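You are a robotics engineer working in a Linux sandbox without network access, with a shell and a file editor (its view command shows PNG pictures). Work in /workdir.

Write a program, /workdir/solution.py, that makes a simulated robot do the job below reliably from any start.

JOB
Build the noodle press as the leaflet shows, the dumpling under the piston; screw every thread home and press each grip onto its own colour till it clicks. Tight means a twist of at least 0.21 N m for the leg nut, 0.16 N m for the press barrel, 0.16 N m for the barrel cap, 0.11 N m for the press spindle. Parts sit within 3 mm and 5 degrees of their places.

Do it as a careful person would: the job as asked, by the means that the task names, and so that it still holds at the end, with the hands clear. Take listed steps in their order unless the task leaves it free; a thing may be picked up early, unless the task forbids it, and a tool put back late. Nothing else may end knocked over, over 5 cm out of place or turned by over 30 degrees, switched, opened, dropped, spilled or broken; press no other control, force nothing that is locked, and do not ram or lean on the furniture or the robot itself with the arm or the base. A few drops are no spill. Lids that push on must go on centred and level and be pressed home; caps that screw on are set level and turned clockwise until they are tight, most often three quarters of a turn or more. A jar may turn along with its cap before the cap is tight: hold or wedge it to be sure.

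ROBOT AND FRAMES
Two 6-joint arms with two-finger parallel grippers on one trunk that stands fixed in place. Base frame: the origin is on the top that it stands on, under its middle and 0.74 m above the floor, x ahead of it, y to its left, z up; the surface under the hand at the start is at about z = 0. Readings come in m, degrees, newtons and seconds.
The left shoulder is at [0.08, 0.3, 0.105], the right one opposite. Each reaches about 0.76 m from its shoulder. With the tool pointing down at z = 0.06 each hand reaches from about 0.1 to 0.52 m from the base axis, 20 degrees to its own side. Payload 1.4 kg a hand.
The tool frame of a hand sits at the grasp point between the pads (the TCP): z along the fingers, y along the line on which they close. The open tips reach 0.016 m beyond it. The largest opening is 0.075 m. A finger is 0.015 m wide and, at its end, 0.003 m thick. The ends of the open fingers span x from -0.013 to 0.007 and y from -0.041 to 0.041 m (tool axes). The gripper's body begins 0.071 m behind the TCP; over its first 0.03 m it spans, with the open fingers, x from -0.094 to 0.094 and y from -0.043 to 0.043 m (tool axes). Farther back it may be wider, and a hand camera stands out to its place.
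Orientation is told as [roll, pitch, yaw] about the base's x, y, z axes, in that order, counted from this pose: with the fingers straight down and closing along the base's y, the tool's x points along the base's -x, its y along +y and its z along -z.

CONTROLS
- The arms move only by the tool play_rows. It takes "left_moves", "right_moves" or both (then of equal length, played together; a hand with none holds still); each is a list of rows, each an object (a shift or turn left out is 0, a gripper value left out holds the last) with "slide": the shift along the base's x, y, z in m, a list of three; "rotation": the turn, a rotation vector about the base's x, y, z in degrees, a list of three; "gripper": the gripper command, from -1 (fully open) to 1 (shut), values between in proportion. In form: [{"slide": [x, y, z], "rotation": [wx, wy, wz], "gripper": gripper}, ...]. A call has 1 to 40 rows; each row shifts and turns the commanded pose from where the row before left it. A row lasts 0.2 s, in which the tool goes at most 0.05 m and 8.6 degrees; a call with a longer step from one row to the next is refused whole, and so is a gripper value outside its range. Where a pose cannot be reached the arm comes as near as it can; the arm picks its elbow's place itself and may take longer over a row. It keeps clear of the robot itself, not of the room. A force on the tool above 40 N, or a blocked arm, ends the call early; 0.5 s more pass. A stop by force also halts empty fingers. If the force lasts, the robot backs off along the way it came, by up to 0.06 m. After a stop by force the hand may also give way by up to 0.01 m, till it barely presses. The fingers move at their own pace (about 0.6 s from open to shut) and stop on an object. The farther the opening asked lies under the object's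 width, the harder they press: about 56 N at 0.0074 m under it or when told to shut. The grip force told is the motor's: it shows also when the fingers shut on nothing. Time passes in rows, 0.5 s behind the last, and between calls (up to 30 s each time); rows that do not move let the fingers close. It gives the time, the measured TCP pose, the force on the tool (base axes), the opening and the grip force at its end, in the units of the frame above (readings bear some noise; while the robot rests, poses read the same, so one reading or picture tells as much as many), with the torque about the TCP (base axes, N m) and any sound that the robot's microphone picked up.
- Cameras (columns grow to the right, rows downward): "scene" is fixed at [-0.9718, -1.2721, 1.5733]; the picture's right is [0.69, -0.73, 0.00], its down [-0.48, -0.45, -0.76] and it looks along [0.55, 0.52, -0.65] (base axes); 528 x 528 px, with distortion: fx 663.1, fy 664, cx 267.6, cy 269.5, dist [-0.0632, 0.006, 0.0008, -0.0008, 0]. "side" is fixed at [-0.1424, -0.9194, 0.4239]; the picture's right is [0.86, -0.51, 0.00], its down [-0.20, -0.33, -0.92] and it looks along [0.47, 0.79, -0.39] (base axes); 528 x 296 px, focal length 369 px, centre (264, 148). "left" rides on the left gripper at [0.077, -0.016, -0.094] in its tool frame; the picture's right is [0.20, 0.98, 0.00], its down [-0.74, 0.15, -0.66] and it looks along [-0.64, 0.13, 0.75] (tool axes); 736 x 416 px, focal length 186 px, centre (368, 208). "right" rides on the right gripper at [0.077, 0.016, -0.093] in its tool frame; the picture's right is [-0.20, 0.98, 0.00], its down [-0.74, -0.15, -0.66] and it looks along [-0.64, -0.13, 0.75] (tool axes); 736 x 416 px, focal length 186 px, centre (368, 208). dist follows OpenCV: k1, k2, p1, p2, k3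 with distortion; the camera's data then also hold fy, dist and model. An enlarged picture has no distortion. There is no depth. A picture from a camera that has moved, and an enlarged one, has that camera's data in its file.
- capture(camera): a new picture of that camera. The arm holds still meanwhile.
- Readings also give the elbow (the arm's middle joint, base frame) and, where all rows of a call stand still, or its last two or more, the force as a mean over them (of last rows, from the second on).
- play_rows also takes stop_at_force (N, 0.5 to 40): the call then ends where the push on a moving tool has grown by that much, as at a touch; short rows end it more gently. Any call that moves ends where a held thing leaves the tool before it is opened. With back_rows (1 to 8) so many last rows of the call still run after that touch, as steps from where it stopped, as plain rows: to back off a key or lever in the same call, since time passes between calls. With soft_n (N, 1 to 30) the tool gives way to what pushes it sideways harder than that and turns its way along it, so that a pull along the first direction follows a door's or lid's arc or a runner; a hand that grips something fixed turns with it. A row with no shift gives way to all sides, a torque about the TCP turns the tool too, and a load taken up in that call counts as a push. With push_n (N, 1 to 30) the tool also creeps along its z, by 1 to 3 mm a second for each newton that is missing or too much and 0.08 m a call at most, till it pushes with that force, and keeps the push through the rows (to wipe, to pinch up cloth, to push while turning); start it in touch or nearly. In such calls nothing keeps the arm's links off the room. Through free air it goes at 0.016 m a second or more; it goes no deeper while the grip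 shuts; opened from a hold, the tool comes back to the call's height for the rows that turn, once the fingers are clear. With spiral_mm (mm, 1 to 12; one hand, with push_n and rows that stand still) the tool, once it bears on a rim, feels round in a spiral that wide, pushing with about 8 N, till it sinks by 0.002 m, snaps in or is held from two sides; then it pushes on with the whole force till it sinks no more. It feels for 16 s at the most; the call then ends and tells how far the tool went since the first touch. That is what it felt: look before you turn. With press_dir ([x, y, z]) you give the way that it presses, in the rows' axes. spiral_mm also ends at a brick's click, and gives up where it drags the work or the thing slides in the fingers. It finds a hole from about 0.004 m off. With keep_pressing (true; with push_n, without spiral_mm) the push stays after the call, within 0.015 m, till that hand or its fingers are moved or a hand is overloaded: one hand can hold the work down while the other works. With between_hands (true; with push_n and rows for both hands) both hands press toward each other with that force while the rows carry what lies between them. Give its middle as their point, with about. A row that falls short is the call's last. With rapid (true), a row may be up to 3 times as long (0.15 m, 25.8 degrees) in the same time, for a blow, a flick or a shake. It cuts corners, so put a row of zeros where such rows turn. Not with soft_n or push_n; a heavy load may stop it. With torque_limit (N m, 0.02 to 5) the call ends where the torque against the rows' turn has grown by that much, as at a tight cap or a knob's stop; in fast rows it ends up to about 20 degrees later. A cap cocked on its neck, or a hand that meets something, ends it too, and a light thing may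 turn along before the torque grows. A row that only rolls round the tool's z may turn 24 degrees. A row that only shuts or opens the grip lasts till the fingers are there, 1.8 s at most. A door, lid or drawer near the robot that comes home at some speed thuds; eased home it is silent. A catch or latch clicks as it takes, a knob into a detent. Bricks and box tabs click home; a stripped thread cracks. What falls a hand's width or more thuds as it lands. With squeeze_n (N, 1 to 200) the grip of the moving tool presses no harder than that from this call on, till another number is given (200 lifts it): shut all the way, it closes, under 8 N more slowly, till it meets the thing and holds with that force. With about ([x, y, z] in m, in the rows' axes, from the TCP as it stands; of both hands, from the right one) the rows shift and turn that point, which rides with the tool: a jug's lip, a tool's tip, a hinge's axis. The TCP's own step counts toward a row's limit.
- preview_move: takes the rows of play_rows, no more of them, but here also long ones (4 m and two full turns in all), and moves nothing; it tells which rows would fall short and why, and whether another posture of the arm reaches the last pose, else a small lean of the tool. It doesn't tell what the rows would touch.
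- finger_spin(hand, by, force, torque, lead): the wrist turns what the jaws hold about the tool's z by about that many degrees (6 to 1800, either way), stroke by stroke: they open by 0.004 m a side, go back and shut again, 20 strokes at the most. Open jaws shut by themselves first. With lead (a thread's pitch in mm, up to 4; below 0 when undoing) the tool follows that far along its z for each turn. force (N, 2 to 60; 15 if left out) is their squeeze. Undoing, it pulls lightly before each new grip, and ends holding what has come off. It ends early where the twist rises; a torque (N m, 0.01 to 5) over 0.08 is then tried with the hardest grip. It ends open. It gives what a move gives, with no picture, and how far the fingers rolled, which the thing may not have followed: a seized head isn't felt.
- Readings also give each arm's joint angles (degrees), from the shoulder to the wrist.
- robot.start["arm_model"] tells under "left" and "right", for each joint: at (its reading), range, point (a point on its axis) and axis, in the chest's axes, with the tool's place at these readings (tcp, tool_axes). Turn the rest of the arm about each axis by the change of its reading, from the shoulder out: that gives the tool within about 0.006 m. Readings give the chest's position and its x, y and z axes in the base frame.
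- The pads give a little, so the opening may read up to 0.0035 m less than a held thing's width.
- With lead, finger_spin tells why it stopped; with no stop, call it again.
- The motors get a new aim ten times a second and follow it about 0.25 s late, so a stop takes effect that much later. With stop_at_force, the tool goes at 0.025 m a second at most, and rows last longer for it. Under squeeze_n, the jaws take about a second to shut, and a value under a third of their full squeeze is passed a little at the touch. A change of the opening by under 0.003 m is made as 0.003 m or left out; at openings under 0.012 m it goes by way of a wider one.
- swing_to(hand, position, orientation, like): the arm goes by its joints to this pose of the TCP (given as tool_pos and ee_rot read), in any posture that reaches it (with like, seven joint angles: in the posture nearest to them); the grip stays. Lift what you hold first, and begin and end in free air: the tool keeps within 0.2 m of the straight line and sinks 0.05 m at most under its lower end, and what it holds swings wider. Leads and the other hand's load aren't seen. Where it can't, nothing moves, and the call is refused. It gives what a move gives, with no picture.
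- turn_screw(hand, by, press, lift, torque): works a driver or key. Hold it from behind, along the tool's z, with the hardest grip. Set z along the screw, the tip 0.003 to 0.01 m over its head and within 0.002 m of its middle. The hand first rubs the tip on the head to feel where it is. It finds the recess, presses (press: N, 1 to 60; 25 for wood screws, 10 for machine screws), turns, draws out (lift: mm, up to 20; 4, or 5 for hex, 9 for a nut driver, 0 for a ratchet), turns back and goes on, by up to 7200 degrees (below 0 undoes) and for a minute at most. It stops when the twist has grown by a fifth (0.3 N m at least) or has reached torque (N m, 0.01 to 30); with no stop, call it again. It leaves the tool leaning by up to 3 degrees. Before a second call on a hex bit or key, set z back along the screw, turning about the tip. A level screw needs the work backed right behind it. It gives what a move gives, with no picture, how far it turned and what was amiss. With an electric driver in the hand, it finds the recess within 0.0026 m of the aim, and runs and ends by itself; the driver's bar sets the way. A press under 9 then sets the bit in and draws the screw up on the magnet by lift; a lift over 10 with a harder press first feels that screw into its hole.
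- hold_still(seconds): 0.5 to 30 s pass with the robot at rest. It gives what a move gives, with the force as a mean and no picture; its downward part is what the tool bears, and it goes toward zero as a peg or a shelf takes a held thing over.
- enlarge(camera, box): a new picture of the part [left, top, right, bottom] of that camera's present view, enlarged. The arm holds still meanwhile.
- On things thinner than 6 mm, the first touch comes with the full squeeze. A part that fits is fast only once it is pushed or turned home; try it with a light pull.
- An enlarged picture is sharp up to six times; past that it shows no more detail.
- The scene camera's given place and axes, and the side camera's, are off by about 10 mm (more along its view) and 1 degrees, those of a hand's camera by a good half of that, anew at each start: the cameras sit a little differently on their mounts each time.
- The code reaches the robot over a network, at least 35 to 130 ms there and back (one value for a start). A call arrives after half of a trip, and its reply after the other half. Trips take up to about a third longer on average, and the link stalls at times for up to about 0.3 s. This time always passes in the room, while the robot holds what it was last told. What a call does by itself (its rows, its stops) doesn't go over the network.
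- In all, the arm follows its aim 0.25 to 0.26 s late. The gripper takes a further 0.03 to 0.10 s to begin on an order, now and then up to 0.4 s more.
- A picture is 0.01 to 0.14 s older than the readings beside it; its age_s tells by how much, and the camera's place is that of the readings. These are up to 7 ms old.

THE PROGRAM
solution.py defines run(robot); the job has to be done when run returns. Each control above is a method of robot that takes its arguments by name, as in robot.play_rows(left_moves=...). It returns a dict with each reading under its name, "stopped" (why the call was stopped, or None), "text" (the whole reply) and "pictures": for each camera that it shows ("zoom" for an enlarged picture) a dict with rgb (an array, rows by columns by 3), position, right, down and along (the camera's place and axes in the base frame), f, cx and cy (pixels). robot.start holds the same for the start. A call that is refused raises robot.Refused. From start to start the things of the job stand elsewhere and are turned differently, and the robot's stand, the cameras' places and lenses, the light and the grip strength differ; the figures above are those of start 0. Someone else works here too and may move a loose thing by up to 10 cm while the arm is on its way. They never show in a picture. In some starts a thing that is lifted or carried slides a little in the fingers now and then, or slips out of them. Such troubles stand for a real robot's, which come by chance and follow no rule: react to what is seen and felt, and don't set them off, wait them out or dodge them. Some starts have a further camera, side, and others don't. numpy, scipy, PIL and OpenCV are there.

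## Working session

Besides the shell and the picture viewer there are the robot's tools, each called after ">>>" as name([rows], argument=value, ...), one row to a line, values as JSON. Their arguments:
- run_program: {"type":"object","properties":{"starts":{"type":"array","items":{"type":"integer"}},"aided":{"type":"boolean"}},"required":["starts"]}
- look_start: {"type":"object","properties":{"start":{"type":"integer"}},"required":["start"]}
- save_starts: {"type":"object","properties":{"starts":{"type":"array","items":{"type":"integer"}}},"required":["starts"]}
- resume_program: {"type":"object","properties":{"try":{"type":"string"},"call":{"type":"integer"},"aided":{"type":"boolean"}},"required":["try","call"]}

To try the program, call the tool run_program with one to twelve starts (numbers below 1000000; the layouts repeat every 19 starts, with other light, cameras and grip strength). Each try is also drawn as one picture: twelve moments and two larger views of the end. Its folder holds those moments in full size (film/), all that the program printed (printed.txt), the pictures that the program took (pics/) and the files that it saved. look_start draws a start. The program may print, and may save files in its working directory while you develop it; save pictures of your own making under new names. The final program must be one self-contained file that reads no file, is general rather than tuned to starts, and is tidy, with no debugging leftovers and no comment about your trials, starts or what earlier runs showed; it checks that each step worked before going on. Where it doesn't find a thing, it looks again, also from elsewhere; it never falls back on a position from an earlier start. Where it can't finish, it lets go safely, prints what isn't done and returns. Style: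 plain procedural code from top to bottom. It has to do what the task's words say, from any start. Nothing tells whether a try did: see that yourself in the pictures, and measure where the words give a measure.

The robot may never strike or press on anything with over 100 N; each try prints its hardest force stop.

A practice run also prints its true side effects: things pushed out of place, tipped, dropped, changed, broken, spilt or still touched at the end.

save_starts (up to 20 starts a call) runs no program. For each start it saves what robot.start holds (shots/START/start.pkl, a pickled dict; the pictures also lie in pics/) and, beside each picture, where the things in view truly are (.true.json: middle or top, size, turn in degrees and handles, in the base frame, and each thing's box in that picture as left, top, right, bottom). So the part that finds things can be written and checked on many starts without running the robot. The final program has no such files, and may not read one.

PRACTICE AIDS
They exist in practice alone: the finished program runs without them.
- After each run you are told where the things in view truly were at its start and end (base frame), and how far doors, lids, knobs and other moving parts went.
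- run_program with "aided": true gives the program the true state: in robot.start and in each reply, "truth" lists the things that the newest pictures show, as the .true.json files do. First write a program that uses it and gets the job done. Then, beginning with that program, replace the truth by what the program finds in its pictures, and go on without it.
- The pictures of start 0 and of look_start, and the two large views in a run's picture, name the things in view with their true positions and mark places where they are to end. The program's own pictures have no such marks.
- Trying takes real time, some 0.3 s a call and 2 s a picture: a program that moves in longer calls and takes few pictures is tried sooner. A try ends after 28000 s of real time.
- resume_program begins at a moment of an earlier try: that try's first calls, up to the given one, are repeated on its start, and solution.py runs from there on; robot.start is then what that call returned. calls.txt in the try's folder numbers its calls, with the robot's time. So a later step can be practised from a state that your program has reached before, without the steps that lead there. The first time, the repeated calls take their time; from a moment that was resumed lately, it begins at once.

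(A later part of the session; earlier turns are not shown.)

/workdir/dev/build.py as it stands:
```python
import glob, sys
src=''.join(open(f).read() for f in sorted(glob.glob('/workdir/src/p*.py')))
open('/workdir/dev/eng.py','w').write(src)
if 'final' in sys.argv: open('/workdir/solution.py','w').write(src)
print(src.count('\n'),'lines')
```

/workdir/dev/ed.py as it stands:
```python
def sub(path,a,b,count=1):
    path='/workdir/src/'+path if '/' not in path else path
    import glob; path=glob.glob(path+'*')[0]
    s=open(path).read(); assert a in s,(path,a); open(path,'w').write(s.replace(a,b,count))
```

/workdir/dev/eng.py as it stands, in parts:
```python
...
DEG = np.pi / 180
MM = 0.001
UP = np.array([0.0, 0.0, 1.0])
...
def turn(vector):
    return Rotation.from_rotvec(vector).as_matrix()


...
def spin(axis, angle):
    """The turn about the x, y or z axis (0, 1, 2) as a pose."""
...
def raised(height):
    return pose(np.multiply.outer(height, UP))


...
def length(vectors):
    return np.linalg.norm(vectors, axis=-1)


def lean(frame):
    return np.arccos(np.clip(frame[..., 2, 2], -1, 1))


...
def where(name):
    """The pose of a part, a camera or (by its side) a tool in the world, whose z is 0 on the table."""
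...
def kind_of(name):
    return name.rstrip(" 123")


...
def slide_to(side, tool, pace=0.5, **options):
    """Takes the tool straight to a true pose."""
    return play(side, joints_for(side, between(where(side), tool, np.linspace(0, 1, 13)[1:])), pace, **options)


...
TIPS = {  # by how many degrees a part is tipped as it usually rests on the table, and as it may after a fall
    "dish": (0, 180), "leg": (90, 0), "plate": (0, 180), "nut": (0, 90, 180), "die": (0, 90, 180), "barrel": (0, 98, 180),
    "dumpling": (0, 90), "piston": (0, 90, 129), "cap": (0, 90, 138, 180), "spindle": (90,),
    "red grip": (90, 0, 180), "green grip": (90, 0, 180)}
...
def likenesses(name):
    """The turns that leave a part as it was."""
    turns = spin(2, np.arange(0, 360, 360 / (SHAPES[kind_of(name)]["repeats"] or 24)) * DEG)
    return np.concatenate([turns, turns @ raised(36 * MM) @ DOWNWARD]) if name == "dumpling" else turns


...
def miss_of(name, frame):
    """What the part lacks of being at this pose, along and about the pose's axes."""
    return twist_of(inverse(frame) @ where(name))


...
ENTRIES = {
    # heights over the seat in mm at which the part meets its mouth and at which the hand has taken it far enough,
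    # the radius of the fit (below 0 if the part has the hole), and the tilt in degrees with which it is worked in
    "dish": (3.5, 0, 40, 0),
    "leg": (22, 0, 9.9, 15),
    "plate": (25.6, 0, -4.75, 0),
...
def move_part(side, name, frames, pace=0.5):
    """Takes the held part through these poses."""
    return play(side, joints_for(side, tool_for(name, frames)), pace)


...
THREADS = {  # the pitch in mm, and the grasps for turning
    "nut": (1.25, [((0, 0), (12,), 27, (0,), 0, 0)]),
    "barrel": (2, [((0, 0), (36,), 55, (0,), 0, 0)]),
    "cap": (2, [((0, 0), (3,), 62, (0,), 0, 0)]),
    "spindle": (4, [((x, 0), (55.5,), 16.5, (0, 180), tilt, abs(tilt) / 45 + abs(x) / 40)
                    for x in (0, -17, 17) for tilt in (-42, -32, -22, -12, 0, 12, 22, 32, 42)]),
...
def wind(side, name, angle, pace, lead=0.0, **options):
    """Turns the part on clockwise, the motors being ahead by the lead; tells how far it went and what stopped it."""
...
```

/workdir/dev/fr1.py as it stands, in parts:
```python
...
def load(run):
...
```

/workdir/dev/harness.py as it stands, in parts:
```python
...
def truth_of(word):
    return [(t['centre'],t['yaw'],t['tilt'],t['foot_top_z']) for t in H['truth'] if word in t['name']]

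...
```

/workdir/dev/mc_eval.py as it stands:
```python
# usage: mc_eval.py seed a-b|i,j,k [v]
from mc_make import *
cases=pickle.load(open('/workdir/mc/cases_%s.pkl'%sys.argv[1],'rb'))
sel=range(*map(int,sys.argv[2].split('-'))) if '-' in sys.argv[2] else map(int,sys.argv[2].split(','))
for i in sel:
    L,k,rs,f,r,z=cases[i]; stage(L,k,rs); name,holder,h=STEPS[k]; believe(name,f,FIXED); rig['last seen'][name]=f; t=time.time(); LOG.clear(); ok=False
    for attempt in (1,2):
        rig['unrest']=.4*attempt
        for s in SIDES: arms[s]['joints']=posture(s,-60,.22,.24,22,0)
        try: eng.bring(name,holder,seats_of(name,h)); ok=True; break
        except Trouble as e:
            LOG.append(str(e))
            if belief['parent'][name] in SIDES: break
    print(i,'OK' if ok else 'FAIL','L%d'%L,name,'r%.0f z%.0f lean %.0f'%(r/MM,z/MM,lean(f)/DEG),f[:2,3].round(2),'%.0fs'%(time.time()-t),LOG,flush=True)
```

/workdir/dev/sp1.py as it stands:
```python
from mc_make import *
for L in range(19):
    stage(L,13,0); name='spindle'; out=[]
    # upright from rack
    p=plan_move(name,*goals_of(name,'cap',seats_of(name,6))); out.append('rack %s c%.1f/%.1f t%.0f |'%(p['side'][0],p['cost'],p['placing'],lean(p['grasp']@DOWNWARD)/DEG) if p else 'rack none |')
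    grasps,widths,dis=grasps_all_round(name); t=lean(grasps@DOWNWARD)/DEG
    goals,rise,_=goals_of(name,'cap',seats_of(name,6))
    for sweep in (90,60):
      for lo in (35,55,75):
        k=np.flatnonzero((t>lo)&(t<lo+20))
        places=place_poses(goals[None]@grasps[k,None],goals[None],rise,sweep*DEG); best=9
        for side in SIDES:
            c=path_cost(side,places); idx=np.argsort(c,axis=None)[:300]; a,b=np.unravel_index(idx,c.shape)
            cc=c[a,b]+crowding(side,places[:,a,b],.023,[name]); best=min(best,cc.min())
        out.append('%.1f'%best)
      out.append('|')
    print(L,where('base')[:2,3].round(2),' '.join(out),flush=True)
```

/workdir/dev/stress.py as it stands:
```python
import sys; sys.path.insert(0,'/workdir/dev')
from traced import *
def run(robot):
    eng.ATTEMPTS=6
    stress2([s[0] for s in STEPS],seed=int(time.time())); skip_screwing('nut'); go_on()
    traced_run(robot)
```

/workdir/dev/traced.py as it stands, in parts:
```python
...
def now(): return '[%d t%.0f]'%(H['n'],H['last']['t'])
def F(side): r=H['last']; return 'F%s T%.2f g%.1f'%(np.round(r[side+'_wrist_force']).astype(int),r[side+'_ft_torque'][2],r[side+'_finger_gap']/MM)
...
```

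```bash
cd /workdir; grep -v " wind " runs/073*/trace.txt | cut -c1-200
```

```text
  gauge [-12.31  -5.68   0.28] median 0.9 missing: []
== [105] stock  sim 131 real 128 (waiting 97)
[105 t131] take spindle right cost 1.23 placing 0.76 tilt 15 [ 0.438 -0.08   0.006]
   [124 t159] fit [-0.5 -0.8 31.9  0.3 -0. ] [-1.2  0.3 31.4  0.1 -1.9] F[0 2 0] T-0.01 g15.4 [([0.102, 0.004], 134.0, 1, 0.032)]
   [130 t166] fit [-0.5  1.2 22.7 -0.2 -0.3] [ 2.5  1.4 23.  -0.5 -0.3] F[ 0 -1 23] T-0.03 g15.4 [([0.099, 0.005], 130.0, 0, 0.027)]
   [132 t168] fit [ 0.7  3.  27.9 -0.2 -0.1] [-1.   3.9 27.4 -0.5  0.1] F[-1 -3 -3] T-0.02 g15.4 [([0.099, 0.002], 130.0, 0, 0.03)]
   [138 t174] fit [-2.2  0.9 22.1 -0.1  0. ] [-1.5  0.6 22.7 -0.3  0. ] F[-1 -6 14] T-0.01 g15.4 [([0.102, 0.003], 131.0, 0, 0.026)]
   [140 t176] fit [-1.9  1.4 27.3 -0.2  0.2] [-2.3  1.3 27.1 -0.2  0. ] F[ 0 -3 -6] T-0.04 g15.4 [([0.102, 0.002], 131.0, 0, 0.029)]
   [145 t182] fit [-2.2  0.8 22.8 -0.1  0.1] [-1.7  0.7 23.1 -0.3  0. ] F[-1 -4 12] T0.00 g15.4 [([0.103, 0.003], 129.0, 0, 0.026)]
   [147 t184] fit [-2.   1.7 26.9 -0.3  0.2] [-2.3  1.5 26.6 -0.2  0.1] F[ 0 -2 -4] T0.03 g15.4 [([0.103, 0.002], 129.0, 1, 0.028)]
   [152 t189] fit [-0.9  0.  22.  -0.2 -0.2] [-0.9  0.6 22.1 -0.3 -0.1] F[-1  0 21] T-0.01 g15.4 [([0.103, 0.005], 128.0, 0, 0.026)]
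   [154 t191] fit [-2.6  2.1 25.2  0.   0.2] [-2.3  1.1 24.7 -0.2  0.3] F[-1 -2 -5] T-0.02 g15.4 [([0.103, 0.002], 128.0, 1, 0.027)]
   [160 t198] fit [-1.9  1.  21.9 -0.1 -0. ] [-1.3  1.  22.2 -0.2 -0.1] F[-1 -2 18] T0.02 g15.4 [([0.103, 0.003], 128.0, 0, 0.026)]
   [162 t200] fit [-0.8 -0.3 27.1 -0.3 -0.3] [-3.4  1.5 26.3 -0.4 -0.1] F[-2 -3 -5] T0.02 g15.4 [([0.103, 0.003], 128.0, 0, 0.029)]
   [168 t207] fit [-1.   1.4 22.3 -0.  -0.1] [-1.   1.  22.5 -0.2 -0. ] F[-1  0 11] T0.05 g15.4 [([0.102, 0.006], 128.0, 1, 0.026)]
   [170 t209] fit [-1.7  2.2 26.7 -0.   0.1] [-2.2  2.  26.3  0.   0.1] F[-1 -1 -5] T0.01 g15.4 [([0.102, 0.004], 128.0, 1, 0.029)]
   [175 t214] fit [-2.5  1.5 21.6  0.1  0.2] [-1.8  1.  22.3 -0.  -0.1] F[-1 -1 13] T-0.01 g15.4 [([0.102, 0.004], 128.0, 1, 0.026)]
   [177 t216] fit [-2.6  1.9 28.1  0.1  0. ] [-2.9  1.8 27.3  0.1  0. ] F[-2 -1 -5] T-0.02 g15.4 [([0.102, 0.003], 128.0, 1, 0.03)]
   [183 t223] fit [-3.2  1.6 21.5  0.1  0.1] [-0.8  1.  21.9 -0.2  0.1] F[ 0 -1 16] T-0.01 g15.4 [([0.102, 0.003], 128.0, 1, 0.026)]
   [185 t225] fit [-1.4  1.8 26.8 -0.1  0.2] [-1.9  1.8 26.5 -0.   0.1] F[-1 -2 -4] T0.01 g15.4 [([0.102, 0.002], 128.0, 1, 0.029)]
   [186 t227] NOT ENTERED [-2.3  3.4 48.6  0.2  0.4] F[ 1  0 -5] T0.05 g15.4
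False
entered [187 t227] [-2.3  3.4 48.6  0.2  0.4] F[ 1  0 -5] T0.05 g15.4 [(' cap', 90.0, 2, [0.025, 0.054]), ('ndle', 128.0, 2, [0.051, 0.131])]
turned 10 [189 t229] [-0.9  2.7 47.4  0.2  0.5] F[ 0  2 -3] T0.05 g15.4 [(' cap', 80.0, 2, [0.024, 0.053]), ('ndle', 118.0, 2, [0.05, 0.131])]
   lifted [191 t231] [-0.8  3.3 52.8  0.4  0.5] F[ 0 -1 -5] T0.03 g15.4 [(' cap', 80.0, 2, [0.029, 0.058]), ('ndle', 118.0, 2, [0.055, 0.136])]
free [195 t236] [-0.1  2.1 46.4  0.2  0.3] F[ 0 -2 -1] T-0.03 g27.4 [(' cap', 148.0, 106, [-0.015, 0.072]), ('ndle', 141.0, 106, [-0.004, 0.033])]
held [197 t237] [-0.1  2.1 46.4  0.2  0.3] F[ 0 -1 -1] T-0.01 g0.0 [(' cap', 148.0, 106, [-0.015, 0.072]), ('ndle', 141.0, 106, [-0.004, 0.033])]
   [198] TROUBLE in order: it slipped out of the hand
Traceback (most recent call last):
  File "/workdir/dev/harness.py", line 58, in run
    try: work(robot)
         ~~~~^^^^^^^
  File "solution.py", line 18, in work
    set_gap(side,0); attach(name,side); st('held'); eng.wind(side,name,-(total+15)*DEG,.5); st('unwound')
                                                    ~~~~~~~~^^^^^^^^^^^^^^^^^^^^^^^^^^^^^^
  File "/workdir/dev/traced.py", line 10, in g
    r=f(*a,**k)
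  File "/workdir/dev/traced.py", line 10, in g
    r=f(*a,**k)
  File "/workdir/dev/eng.py", line 2206, in wind
    stopped = play(side, joints_for(side, tools), pace, **options)
  File "/workdir/dev/eng.py", line 941, in play
    stopped = order("play_rows", **{side + "_moves": rows[first:first + 40]}, rapid=bool(pace > 1), **options)["stopped"]
              ~~~~~^^^^^^^^^^^^^^^^^^^^^^^^^^^^^^^^^^^^^^^^^^^^^^^^^^^^^^^^^^^^^^^^^^^^^^^^^^^^^^^^^^^^^^^^^^^
  File "/workdir/dev/harness.py", line 9, in order
    try: r=_order(control,**kw)
           ~~~~~~^^^^^^^^^^^^^^
  File "/workdir/dev/eng.py", line 884, in order
    raise Trouble("it slipped out of the hand")
eng.Trouble: it slipped out of the hand
== [198] end  sim 237 real 234 (waiting 188)
```

```bash
cd /workdir; PYTHONPATH=dev python - <<'E'
import pickle,glob
L=pickle.load(open(glob.glob('/workdir/runs/073*/log.pkl')[0],'rb'))
for n,c,kw,r in L:
    if 120<n<160:
        T={t['name']:t for t in r.get('truth',[])}
        print(n,c,r.get('right_wrist_force'),r.get('right_tool_pos'),[(k[-4:],T[k]['centre'],T[k]['yaw'],T[k]['tilt'],T[k]['foot_top_z']) for k in('press spindle','barrel cap') if k in T])
E
grep -n "spindle" runs/049*/trace.txt | head; sed -n '/take spindle/,$p' runs/049*/trace.txt | cut -c1-200 | head -12;  sed -n '/take spindle/,$p' runs/060*/trace.txt | cut -c1-200 | head -22; for r in 065 066; do sed -n '/take spindle/,$p' runs/$r*/trace.txt | cut -c1-200 | head -9; done
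```

```text
121 enlarge None None [('ndle', [0.447, -0.077, 0.084], -16.0, 0, [0.044, 0.124]), (' cap', [0.102, 0.003, 0.014], 93.0, 0, [0.0, 0.027])]
122 preview_move None None [('ndle', [0.447, -0.078, 0.084], -16.0, 0, [0.044, 0.124]), (' cap', [0.102, 0.003, 0.014], 93.0, 0, [0.0, 0.027])]
123 play_rows [0.5, 2.5, 0.3] [0.0969, 0.0121, 0.1064] [('ndle', [0.102, 0.003, 0.073], 134.0, 1, [0.032, 0.114]), (' cap', [0.102, 0.003, 0.014], 93.0, 0, [0.0, 0.027])]
124 enlarge None None [('ndle', [0.102, 0.004, 0.073], 134.0, 1, [0.032, 0.114]), (' cap', [0.102, 0.003, 0.014], 93.0, 0, [0.0, 0.027])]
125 play_rows [1.2, -2.5, -2.6] [0.0933, 0.0162, 0.1021] [('ndle', [0.099, 0.007, 0.069], 130.0, 0, [0.029, 0.109]), (' cap', [0.102, 0.003, 0.014], 93.0, 0, [0.0, 0.027])]
126 play_rows [-0.7, 1.1, 1.9] [0.0938, 0.0145, 0.0997] [('ndle', [0.099, 0.005, 0.067], 130.0, 0, [0.027, 0.106]), (' cap', [0.102, 0.003, 0.014], 93.0, 0, [0.0, 0.027])]
127 play_rows [0.9, 0.0, 3.0] [0.0938, 0.0142, 0.0994] [('ndle', [0.099, 0.005, 0.067], 130.0, 0, [0.027, 0.106]), (' cap', [0.102, 0.003, 0.014], 93.0, 0, [0.0, 0.027])]
128 play_rows [-0.4, -3.4, 1.2] [0.0938, 0.0144, 0.0993] [('ndle', [0.099, 0.005, 0.067], 130.0, 0, [0.027, 0.106]), (' cap', [0.102, 0.003, 0.014], 93.0, 0, [0.0, 0.027])]
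129 play_rows [-0.5, -1.4, 22.7] [0.0943, 0.0131, 0.0978] [('ndle', [0.099, 0.005, 0.067], 130.0, 0, [0.027, 0.106]), (' cap', [0.102, 0.003, 0.014], 93.0, 0, [0.0, 0.027])]
130 enlarge None None [('ndle', [0.099, 0.005, 0.067], 130.0, 0, [0.027, 0.106]), (' cap', [0.102, 0.003, 0.014], 93.0, 0, [0.0, 0.027])]
131 play_rows [-0.7, -3.4, -3.1] [0.0946, 0.011, 0.1026] [('ndle', [0.099, 0.002, 0.069], 130.0, 0, [0.03, 0.109]), (' cap', [0.102, 0.003, 0.014], 93.0, 0, [0.0, 0.027])]
132 enlarge None None [('ndle', [0.099, 0.002, 0.069], 130.0, 0, [0.03, 0.109]), (' cap', [0.102, 0.003, 0.014], 93.0, 0, [0.0, 0.027])]
133 play_rows [-0.9, -2.2, -2.8] [0.0984, 0.0128, 0.1001] [('ndle', [0.103, 0.003, 0.067], 131.0, 1, [0.027, 0.107]), (' cap', [0.103, 0.003, 0.014], 93.0, 0, [0.0, 0.027])]
134 play_rows [0.3, 1.7, 2.5] [0.0978, 0.013, 0.0988] [('ndle', [0.103, 0.004, 0.066], 131.0, 1, [0.026, 0.106]), (' cap', [0.103, 0.003, 0.014], 93.0, 1, [0.0, 0.028])]
135 play_rows [-0.2, -3.3, -1.1] [0.0979, 0.0132, 0.0987] [('ndle', [0.103, 0.004, 0.066], 131.0, 1, [0.026, 0.106]), (' cap', [0.103, 0.003, 0.014], 93.0, 1, [0.0, 0.028])]
136 play_rows [-0.4, -1.9, -4.0] [0.0979, 0.0133, 0.0989] [('ndle', [0.103, 0.004, 0.066], 131.0, 1, [0.026, 0.106]), (' cap', [0.103, 0.003, 0.014], 93.0, 1, [0.0, 0.028])]
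137 play_rows [-1.0, -6.1, 13.9] [0.098, 0.0123, 0.0972] [('ndle', [0.102, 0.003, 0.066], 131.0, 0, [0.026, 0.105]), (' cap', [0.102, 0.003, 0.014], 93.0, 0, [0.0, 0.027])]
138 enlarge None None [('ndle', [0.102, 0.003, 0.066], 131.0, 0, [0.026, 0.105]), (' cap', [0.102, 0.003, 0.014], 93.0, 0, [0.0, 0.027])]
139 play_rows [-0.3, -2.9, -5.6] [0.0977, 0.0117, 0.1018] [('ndle', [0.102, 0.002, 0.069], 131.0, 0, [0.029, 0.109]), (' cap', [0.102, 0.002, 0.017], 93.0, 0, [0.003, 0.03])]
140 enlarge None None [('ndle', [0.102, 0.002, 0.069], 131.0, 0, [0.029, 0.109]), (' cap', [0.102, 0.002, 0.017], 93.0, 0, [0.003, 0.031])]
141 play_rows [-1.5, -2.8, -5.1] [0.0994, 0.0138, 0.1006] [('ndle', [0.104, 0.004, 0.068], 130.0, 1, [0.028, 0.108]), (' cap', [0.104, 0.004, 0.016], 92.0, 1, [0.002, 0.03])]
142 play_rows [0.1, -0.2, 0.1] [0.0981, 0.0134, 0.099] [('ndle', [0.104, 0.004, 0.066], 129.0, 1, [0.026, 0.106]), (' cap', [0.103, 0.003, 0.014], 91.0, 1, [0.0, 0.028])]
143 play_rows [1.1, 0.1, 2.7] [0.0977, 0.0134, 0.0988] [('ndle', [0.103, 0.004, 0.066], 129.0, 1, [0.026, 0.106]), (' cap', [0.103, 0.003, 0.014], 91.0, 1, [0.0, 0.028])]
144 play_rows [-0.6, -4.0, 12.5] [0.0975, 0.0124, 0.0975] [('ndle', [0.103, 0.003, 0.066], 129.0, 0, [0.026, 0.105]), (' cap', [0.103, 0.003, 0.014], 91.0, 0, [0.0, 0.027])]
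145 enlarge None None [('ndle', [0.103, 0.003, 0.066], 129.0, 0, [0.026, 0.105]), (' cap', [0.103, 0.003, 0.014], 91.0, 0, [0.0, 0.027])]
146 play_rows [0.3, -2.4, -4.4] [0.0969, 0.0117, 0.1013] [('ndle', [0.103, 0.002, 0.068], 129.0, 1, [0.028, 0.108]), (' cap', [0.103, 0.001, 0.016], 91.0, 1, [0.002, 0.03])]
147 enlarge None None [('ndle', [0.103, 0.002, 0.068], 129.0, 1, [0.028, 0.108]), (' cap', [0.103, 0.001, 0.016], 91.0, 1, [0.002, 0.03])]
148 play_rows [-0.3, -3.1, -3.1] [0.0974, 0.014, 0.0987] [('ndle', [0.103, 0.004, 0.066], 129.0, 1, [0.026, 0.106]), (' cap', [0.103, 0.003, 0.014], 91.0, 1, [0.0, 0.028])]
149 play_rows [-0.6, 1.3, 6.2] [0.0983, 0.0146, 0.0984] [('ndle', [0.103, 0.005, 0.066], 129.0, 1, [0.026, 0.106]), (' cap', [0.103, 0.005, 0.014], 91.0, 1, [0.0, 0.028])]
150 play_rows [-0.7, -4.5, 3.7] [0.0977, 0.0146, 0.0982] [('ndle', [0.103, 0.005, 0.066], 129.0, 0, [0.026, 0.106]), (' cap', [0.103, 0.005, 0.014], 91.0, 0, [0.0, 0.028])]
151 play_rows [-0.6, 0.1, 21.3] [0.0977, 0.0134, 0.0968] [('ndle', [0.103, 0.005, 0.065], 128.0, 0, [0.026, 0.105]), (' cap', [0.103, 0.005, 0.014], 91.0, 0, [0.0, 0.027])]
152 enlarge None None [('ndle', [0.103, 0.005, 0.065], 128.0, 0, [0.026, 0.105]), (' cap', [0.103, 0.005, 0.014], 91.0, 0, [0.0, 0.027])]
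153 play_rows [-0.6, -2.0, -4.6] [0.0979, 0.0115, 0.0998] [('ndle', [0.103, 0.002, 0.067], 128.0, 1, [0.027, 0.107]), (' cap', [0.103, 0.001, 0.015], 90.0, 1, [0.001, 0.029])]
154 enlarge None None [('ndle', [0.103, 0.002, 0.067], 128.0, 1, [0.027, 0.107]), (' cap', [0.103, 0.001, 0.015], 90.0, 1, [0.001, 0.029])]
155 play_rows [-0.5, -1.9, -4.1] [0.0987, 0.0127, 0.0988] [('ndle', [0.103, 0.003, 0.066], 128.0, 1, [0.026, 0.106]), (' cap', [0.103, 0.002, 0.014], 90.0, 1, [0.0, 0.028])]
156 play_rows [-0.5, -1.3, 1.1] [0.0984, 0.0129, 0.0986] [('ndle', [0.103, 0.003, 0.066], 128.0, 1, [0.026, 0.106]), (' cap', [0.103, 0.002, 0.014], 90.0, 1, [0.0, 0.028])]
157 play_rows [-0.3, 0.6, 1.3] [0.0972, 0.0132, 0.099] [('ndle', [0.103, 0.003, 0.066], 128.0, 1, [0.026, 0.106]), (' cap', [0.103, 0.002, 0.014], 90.0, 1, [0.0, 0.028])]
158 play_rows [0.8, 1.8, 4.3] [0.0975, 0.0131, 0.0988] [('ndle', [0.103, 0.003, 0.066], 128.0, 1, [0.026, 0.106]), (' cap', [0.103, 0.002, 0.014], 90.0, 1, [0.0, 0.028])]
159 play_rows [-1.0, -1.6, 17.8] [0.0975, 0.0118, 0.097] [('ndle', [0.103, 0.003, 0.066], 128.0, 0, [0.026, 0.105]), (' cap', [0.103, 0.002, 0.014], 90.0, 0, [0.0, 0.027])]
196:[862 t1152] take spindle left cost 2.84 placing 1.50 tilt 38 [ 0.438 -0.081  0.006]
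208:spindle: it did not come tight
210:spindle: it did not come tight
212:spindle: it did not come tight
214:spindle: it did not come tight
216:spindle: it did not come tight
218:spindle: it did not come tight
220:spindle: it did not come tight
222:spindle: it did not come tight
224:spindle: it did not come tight
[862 t1152] take spindle left cost 2.84 placing 1.50 tilt 38 [ 0.438 -0.081  0.006]
   [883 t1173] fit 0.76 [ 1.   4.6 40.9  0.2 -0.3] [-0.6  3.9 41.2  0.2 -0.6] F[ 1  0 -1] T-0.04 g15.5 [([0.328, 0.23], 27.0, 1, 0.203)]
   [891 t1182] fit 0.79 [ 1.7 -3.9 30.2 -0.3  0.3] [-0.6 -2.5 31.8  0.8  1.5] F[ 0  0 -4] T-0.04 g15.5 [([0.332, 0.225], 26.0, 3, 0.192)]
   [899 t1191] fit 0.76 [ 0.8 -3.6 30.6 -0.2  0.2] [-1.1 -5.3 32.4 -2.   1.5] F[-2  2 -5] T-0.03 g15.5 [([0.332, 0.224], 27.0, 3, 0.193)]
   [907 t1200] fit 0.75 [-0.1 -1.2 31.5 -0.   0.1] [-2.3  1.2 32.6  2.2  0.3] F[-1  2 -4] T-0.05 g15.6 [([0.329, 0.227], 27.0, 3, 0.196)]
   [913 t1208] entered [ 0.3 -0.1 22.8 -0.6 -0.3] F[-5  1  3] T0.01 g15.5
   [914 t1210] lowered [ 1.2 -0.4 11.4 -1.  -0.8] F[-5  0 14] T-0.02 g15.5 [([0.33, 0.227], 26.0, 5, 0.186)]
   [916 t1212] height 21.6
   [917] heard: thud
   [918] heard: thud
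   [921 t1220] wind 104/105 tilt 54 z183.3 F[-2 -1 -1] T0.04 g0.0 []
   [922 t1220] height 20.4
[674 t881] take spindle left cost 3.54 placing 2.09 tilt 45 [ 0.442 -0.082  0.006]
== [687] hover  sim 909 real 845 (waiting 755)
   [688 t909] fit [-2.9 -3.  38.4 -0.4  0.2] [-3.5 -2.8 39.  -0.2  0.1] F[ 0  0 -1] T-0.03 g15.5 [([0.33, 0.223], 36.0, 0, 0.202)]
   [692 t913] fit [ 1.5  1.3 25.3 -0.  -0.6] [-1.3  0.2 25.9  0.  -0.5] F[-1 -4  7] T0.01 g15.5 [([0.33, 0.228], 37.0, 0, 0.188)]
   [692 t913] entered [-1.3  0.2 25.9  0.  -0.5] F[-1 -4  7] T0.01 g15.5
True
== [692] entered  sim 913 real 851 (waiting 761)
down [693 t914] [-1.1  0.1 25.8 -0.1 -0.5] F[-1 -4  7] T0.08 g15.5 [([0.33, 0.228], 37.0, 0, 0.188)]
   [694 t914] fit [-1.1  0.1 25.8 -0.1 -0.5] [-1.4  0.  26.  -0.1 -0.5] F[-1 -4  7] T0.08 g15.5 [([0.33, 0.228], 37.0, 0, 0.188)]
   [695 t917] wind 19/20 tilt 46 z188.9 F[-3 -2  2] T0.02 g15.5 [([0.331, 0.228], 19.0, 0, 0.188)]
turn [695 t917] [ 0.1 -0.6 25.9 -0.2 -0.6] F[-3 -2  2] T0.02 g15.5 [([0.331, 0.228], 19.0, 0, 0.188)]
   [696 t919] wind 20/20 tilt 46 z188.5 F[ 0 -2  3] T0.07 g15.5 [([0.33, 0.227], -1.0, 0, 0.188)]
turn [696 t919] [-0.7 -1.3 25.5 -0.4 -0.9] F[ 0 -2  3] T0.07 g15.5 [([0.33, 0.227], -1.0, 0, 0.188)]
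   [697 t921] wind 19/20 tilt 46 z187.9 F[-2  0  1] T0.05 g15.5 [([0.33, 0.227], -21.0, 0, 0.187)]
turn [697 t921] [-1.3 -1.6 24.9 -0.2 -1.1] F[-2  0  1] T0.05 g15.5 [([0.33, 0.227], -21.0, 0, 0.187)]
   [698 t923] wind 19/20 tilt 47 z187.8 F[-3  1  1] T0.06 g15.5 [([0.33, 0.227], -40.0, 0, 0.187)]
turn [698 t923] [-1.4 -2.6 24.8 -0.5 -1.2] F[-3  1  1] T0.06 g15.5 [([0.33, 0.227], -40.0, 0, 0.187)]
   [699 t923] fit [-1.4 -2.6 24.8 -0.5 -1.2] [ 0.1 -1.  24.  -0.8 -1.3] F[-3  1  1] T0.06 g15.5 [([0.33, 0.227], -40.0, 0, 0.187)]
free [701 t926] [ 0.1 -1.  24.  -0.8 -1.3] F[-1  0 -1] T0.02 g26.5 [([0.33, 0.227], -40.0, 0, 0.187)]
   [702 t926] height 24.0
   [706 t933] wind 44/45 tilt 28 z187.5 F[-1  0  0] T0.07 g17.4 [([0.33, 0.227], -84.0, 0, 0.187)]
   [707 t933] height 23.8
[916 t1374] take spindle right cost 2.05 placing 1.90 tilt 38 [ 0.426 -0.329  0.008]
   [935 t1419] fit [ 3.   1.5 37.6  0.3 -0.4] [ 1.8  0.2 37.5  0.4 -0.7] F[ 1 -1  0] T-0.01 g15.7 [([0.187, -0.052], 102.0, 1, 0.2)]
   [940 t1424] fit [-0.8  0.4 24.5 -0.4  0.1] [-1.2  0.  24.6 -0.4 -0.1] F[ 0 -1 10] T0.01 g15.7 [([0.187, -0.054], 101.0, 0, 0.188)]
   [940 t1424] entered [-1.2  0.  24.6 -0.4 -0.1] F[ 0 -1 10] T0.01 g15.7
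   [941 t1430] wind 79/80 tilt 37 z186.9 F[0 1 3] T0.07 g15.5 [([0.187, -0.055], 23.0, 0, 0.187)]
   [944 t1431] height 24.2
   [947 t1438] wind 64/65 tilt 34 z186.4 F[-1 -2  0] T0.03 g17.9 [([0.187, -0.054], -42.0, 0, 0.186)]
   [948 t1438] height 23.5
   [956 t1455] wind 70/70 tilt 43 z185.5 F[0 0 4] T0.06 g18.9 [([0.187, -0.054], -111.0, 0, 0.186)]
[799 t1169] take spindle right cost 2.68 placing 1.87 tilt 45 [ 0.449 -0.569  0.005]
   [816 t1220] fit [-0.   4.2 33.4  0.4 -0.6] [-0.6  3.2 34.1  0.5 -0.6] F[ 2 -2  1] T0.02 g15.6 [([0.343, -0.234], 51.0, 1, 0.201)]
   [822 t1225] fit [ 1.1  1.4 19.9 -0.1 -0.5] [-0.9  0.1 20.7 -0.1 -0.7] F[-2 -4  6] T0.05 g15.6 [([0.345, -0.235], 54.0, 0, 0.188)]
   [822 t1225] entered [-0.9  0.1 20.7 -0.1 -0.7] F[-2 -4  6] T0.05 g15.6
   [823 t1231] wind 78/80 tilt 45 z187.2 F[-5  0  4] T0.02 g15.6 [([0.344, -0.236], -24.0, 0, 0.187)]
   [826 t1232] height 18.9
   [830 t1239] wind 69/70 tilt 33 z187.5 F[-2  0  0] T0.04 g18.0 [([0.344, -0.236], -92.0, 0, 0.186)]
   [831 t1239] height 18.2
   [839 t1255] wind 110/110 tilt 49 z185.8 F[-3 -3  2] T0.07 g17.6 [([0.344, -0.235], 157.0, 0, 0.185)]
```

```bash
cd /workdir; PYTHONPATH=dev python - <<'E'
from ed import sub
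sub('p8','''    move_part(side, name, mouth @ raised((-8 if "grip" in name else -4.5) * MM), 0.05)
''','''    move_part(side, name, mouth @ raised((-8 if "grip" in name else -4.5) * MM), 0.05)
    if name == "spindle":
        move_part(side, name, mouth @ raised(-4 * MM) @ spin(2, -np.array([5, 10, 15, 20]) * DEG), 0.5)


def holds_fast(side):
    """Pulls lightly, and tells whether the held part has caught in its thread."""
    heights = []
    for _ in range(3):
        slide_to(side, raised(2.5 * MM) @ where(side), 0.1)
        heights.append(where(side)[2, 3])
    if heights[-1] - heights[0] > 3 * MM:
        return False
    slide_to(side, raised(-1 * MM) @ where(side), 0.1)
    return True
''')
sub('p8','''            if centred and miss[2] < (0 if shallow else -min(6, 0.6 * (height - enough))) * MM:
                return True
            if not centred or miss[2] > -0.8 * MM:
                break
        felt = np.clip(miss[2] + 0.4 * MM, -2 * MM, 2 * MM)
        slide_to(side, raised(8 * MM - miss[2]) @ where(side), 0.2)
''','''            if centred and name != "spindle" and miss[2] < (0 if shallow else -min(6, 0.6 * (height - enough))) * MM:
                return True
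            if shallow or not centred or miss[2] > -0.8 * MM:
                break
        if kind_of(name) in THREADS and holds_fast(side):
            return True
        felt = np.clip(miss[2] + 0.4 * MM, -2 * MM, 2 * MM)
        slide_to(side, raised(8 * MM - miss_of(name, mouth)[2]) @ where(side), 0.2)
''')
sub('pa','''    if name == "spindle":
        wind(side, name, 80 * DEG, 0.5)
''','')
sub('pa','"cap": 60, "spindle": 90}','"cap": 60, "spindle": 30}')
sub('pa','highest = ENTRIES[kind_of(name)][0] + 0.5 if','highest = ENTRIES[kind_of(name)][0] + (2.5 if name == "spindle" else 0.5) if')
E
cat >> dev/traced.py <<'E'
def _hf(side):
    z=[where(side)[2,3]]; f=eng.slide_to
    def s(*a,**k):
        r=f(*a,**k); z.append(where(side)[2,3]); return r
    eng.slide_to=s
    try: r=_holds(side)
    finally: eng.slide_to=f
    print('  ',now(),'pull',r,(np.diff(z)/MM).round(1),F(side),truth_of('press base')); return r
_holds=eng.holds_fast if hasattr(eng,'holds_fast') else None; eng.holds_fast=_hf
E
python dev/build.py; cd dev; sed -i 's/for sweep in (90,60)/for sweep in ()/' sp1.py; python sp1.py; python mc_eval.py 1 13,29,77,253 | cut -c1-200
```

```text
2575 lines
0 [ 0.27 -0.11] rack r c1.0/0.8 t38 |
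1 [0.33 0.23] rack l c2.2/0.8 t38 |
2 [ 0.19 -0.05] rack r c1.0/0.8 t38 |
3 [ 0.34 -0.24] rack r c1.5/0.8 t38 |
4 [ 0.34 -0.14] rack r c1.1/0.8 t38 |
5 [ 0.32 -0.16] rack r c1.1/0.8 t38 |
6 [0.29 0.06] rack r c1.5/1.2 t38 |
7 [0.32 0.27] rack l c4.1/1.3 t60 |
8 [ 0.18 -0.01] rack r c0.9/0.8 t30 |
9 [ 0.37 -0.25] rack r c1.4/0.8 t38 |
10 [0.34 0.29] rack l c1.9/0.8 t38 |
11 [ 0.36 -0.27] rack r c1.4/0.8 t38 |
12 [ 0.31 -0.14] rack r c1.3/0.8 t38 |
13 [0.41 0.2 ] rack l c2.4/0.8 t38 |
14 [0.33 0.24] rack l c2.3/0.9 t38 |
15 [0.34 0.25] rack l c2.9/0.9 t45 |
16 [ 0.34 -0.25] rack r c2.0/0.9 t38 |
17 [ 0.35 -0.23] rack r c1.6/0.8 t38 |
18 [ 0.21 -0.1 ] rack r c1.0/0.9 t38 |
13 OK L8 spindle r58 z62 lean 152 [ 0.14 -0.04] 5s ['r c3.0/2.5 t60', 'down 90', 'r c2.1/1.0 t8']
29 OK L1 spindle r77 z32 lean 117 [0.38 0.2 ] 1s ['l c3.2/2.1 t6', 'down 90', 'l c1.6/0.9 t8']
77 OK L4 spindle r119 z17 lean 73 [ 0.38 -0.29] 45s ['r c-2.3/-1.0 t16', 'down 73', 'r c-2.2/-1.0 t18', 'down 90', 'r c-2.4/-1.0 t23', 'down 90', 'r c-2.2/-1.0 t23', 'down 90', 'no grasp was found', '
253 FAIL L3 spindle r249 z37 lean 47 [ 0.46 -0.48] 68s ['r c0.2/-1.0 t38', 'down 47', 'r c-2.4/-1.0 t39', 'down 90', 'r c-2.3/-1.0 t44', 'down 90', 'r c-2.4/-1.0 t36', 'down 90', 'no grasp was found',
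```

```bash
cd /workdir; PYTHONPATH=dev python - <<'E'
from ed import sub
sub('p7','''    frame = min(frame @ likenesses(name), key=lambda one: round(lean(one), 3))
    tip = min(np.array(TIPS[kind_of(name)]) * DEG, key=lambda one: abs(one - lean(frame)))
    hinge = np.cross(UP, frame[:3, 2])
    rocked = turn(hinge / (length(hinge) + 1e-9) * (tip - lean(frame))) @ frame[:3, :3]
''','''    turns = spin(2, np.array([0, np.pi])) if name == "spindle" else likenesses(name)
    rests = spin(0, np.array(TIPS[kind_of(name)]) * DEG)[:, None] @ turns
    top = max(rests[..., 2, :3].reshape(-1, 3) @ frame[:3, :3].T, key=lambda direction: direction[2])
    rocked = Rotation.align_vectors(UP, top)[0].as_matrix() @ frame[:3, :3]
''')
E
python dev/build.py; python -c "import scipy; print(scipy.__version__)"; cd dev;  python mc_eval.py 1 77,253 | cut -c1-200; python plantest.py falls 3 | cut -c1-170 | head -30; cp stress.py ../solution.py
```

```text
2575 lines
1.16.1
77 FAIL L4 spindle r119 z17 lean 73 [ 0.38 -0.29] 70s ['r c-2.1/-1.0 t10', 'down 73', 'r c-2.3/-1.0 t16', 'down 90', 'r c-2.3/-1.0 t5', 'down 90', 'r c-2.4/-1.0 t15', 'down 90', 'no grasp was found', 
253 FAIL L3 spindle r249 z37 lean 47 [ 0.46 -0.48] 68s ['r c-0.1/-1.0 t12', 'down 47', 'r c-2.2/-1.0 t8', 'down 90', 'r c-2.3/-1.0 t15', 'down 90', 'r c-2.2/-1.0 t18', 'down 90', 'no grasp was found',
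3 leg 1 90 OK [ 0.46 -0.33] gap 12 2s ['r c2.5/2.1 t8', 'down 81', 'r c1.9/0.9 t30']
3 leg 2 90 OK [ 0.41 -0.35] gap 16 1s ['r c1.4/1.0 t0', 'down 99', 'r c1.4/1.0 t30']
3 leg 3 90 OK [ 0.26 -0.38] gap 3 1s ['r c3.0/2.6 t23', 'down 99', 'r c1.4/1.0 t30']
3 nut 1 90 OK [ 0.21 -0.26] gap 34 2s ['r c1.4/0.7 t15', 'down 90', 'r c0.7/0.3 t30']
3 nut 1 180 OK [ 0.21 -0.17] gap 41 6s ['r c2.8/2.3 t38', 'down 99', 'r c0.9/0.6 t22']
3 nut 2 90 OK [ 0.34 -0.51] gap 45 2s ['r c1.0/0.7 t0', 'down 99', 'r c1.0/0.4 t30']
3 nut 2 180 OK [ 0.28 -0.39] gap 28 6s ['r c3.5/2.8 t30', 'down 99', 'r c0.8/0.4 t30']
3 nut 3 90 OK [ 0.46 -0.34] gap 19 30s ['r c1.0/0.9 t15', 'down 99', 'r c3.7/2.9 t45']
3 nut 3 180 OK [ 0.53 -0.37] gap 13 35s ['r c-2.4/-1.0 t21', 'down 180', 'r c3.5/3.2 t45', 'down 99', 'r c3.8/2.9 t45']
3 die 90 OK [ 0.19 -0.35] gap 60 2s ['r c1.6/1.3 t21', 'down 90', 'r c2.2/1.4 t41']
3 die 180 OK [ 0.15 -0.43] gap 23 3s ['r c2.2/1.7 t37', 'down 99', 'r c2.0/1.7 t27']
3 barrel 180 OK [ 0.37 -0.07] gap 42 2s ['r c1.5/0.7 t45', 'down 107', 'r c2.2/1.7 t22']
3 dumpling 90 OK [0.46 0.01] gap 68 1s ['r c3.0/1.5 t40', 'down 0', 'r c1.1/1.1 t23']
3 piston 90 OK [ 0.31 -0.36] gap 25 1s ['r c1.3/0.9 t40', 'down 0', 'r c0.7/0.7 t30']
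3 piston 129 OK [ 0.26 -0.35] gap 16 14s ['r c2.0/1.6 t27', 'down 99', 'r c1.5/1.0 t37', 'down 0', 'r c0.7/0.7 t23']
3 cap 138 OK [ 0.36 -0.37] gap 6 2s ['r c3.1/2.7 t35', 'down 81', 'r c1.3/0.8 t33']
3 cap 180 OK [ 0.39 -0.4 ] gap 7 1s ['r c2.8/2.5 t53', 'down 99', 'r c2.5/1.4 t41']
3 red grip 180 OK [ 0.48 -0.29] gap 33 4s ['r c2.8/2.5 t45', 'down 99', 'r c0.8/0.4 t0']
missing green grip
3 green grip 90 OK [0.32 0.12] gap 191 1s ['l c1.7/1.4 t8', 'down 99', 'r c0.7/0.4 t8']
3 green grip 180 OK [ 0.28 -0.06] gap 78 1s ['l c1.7/1.1 t37', 'down 99', 'r c1.7/0.5 t37']
```

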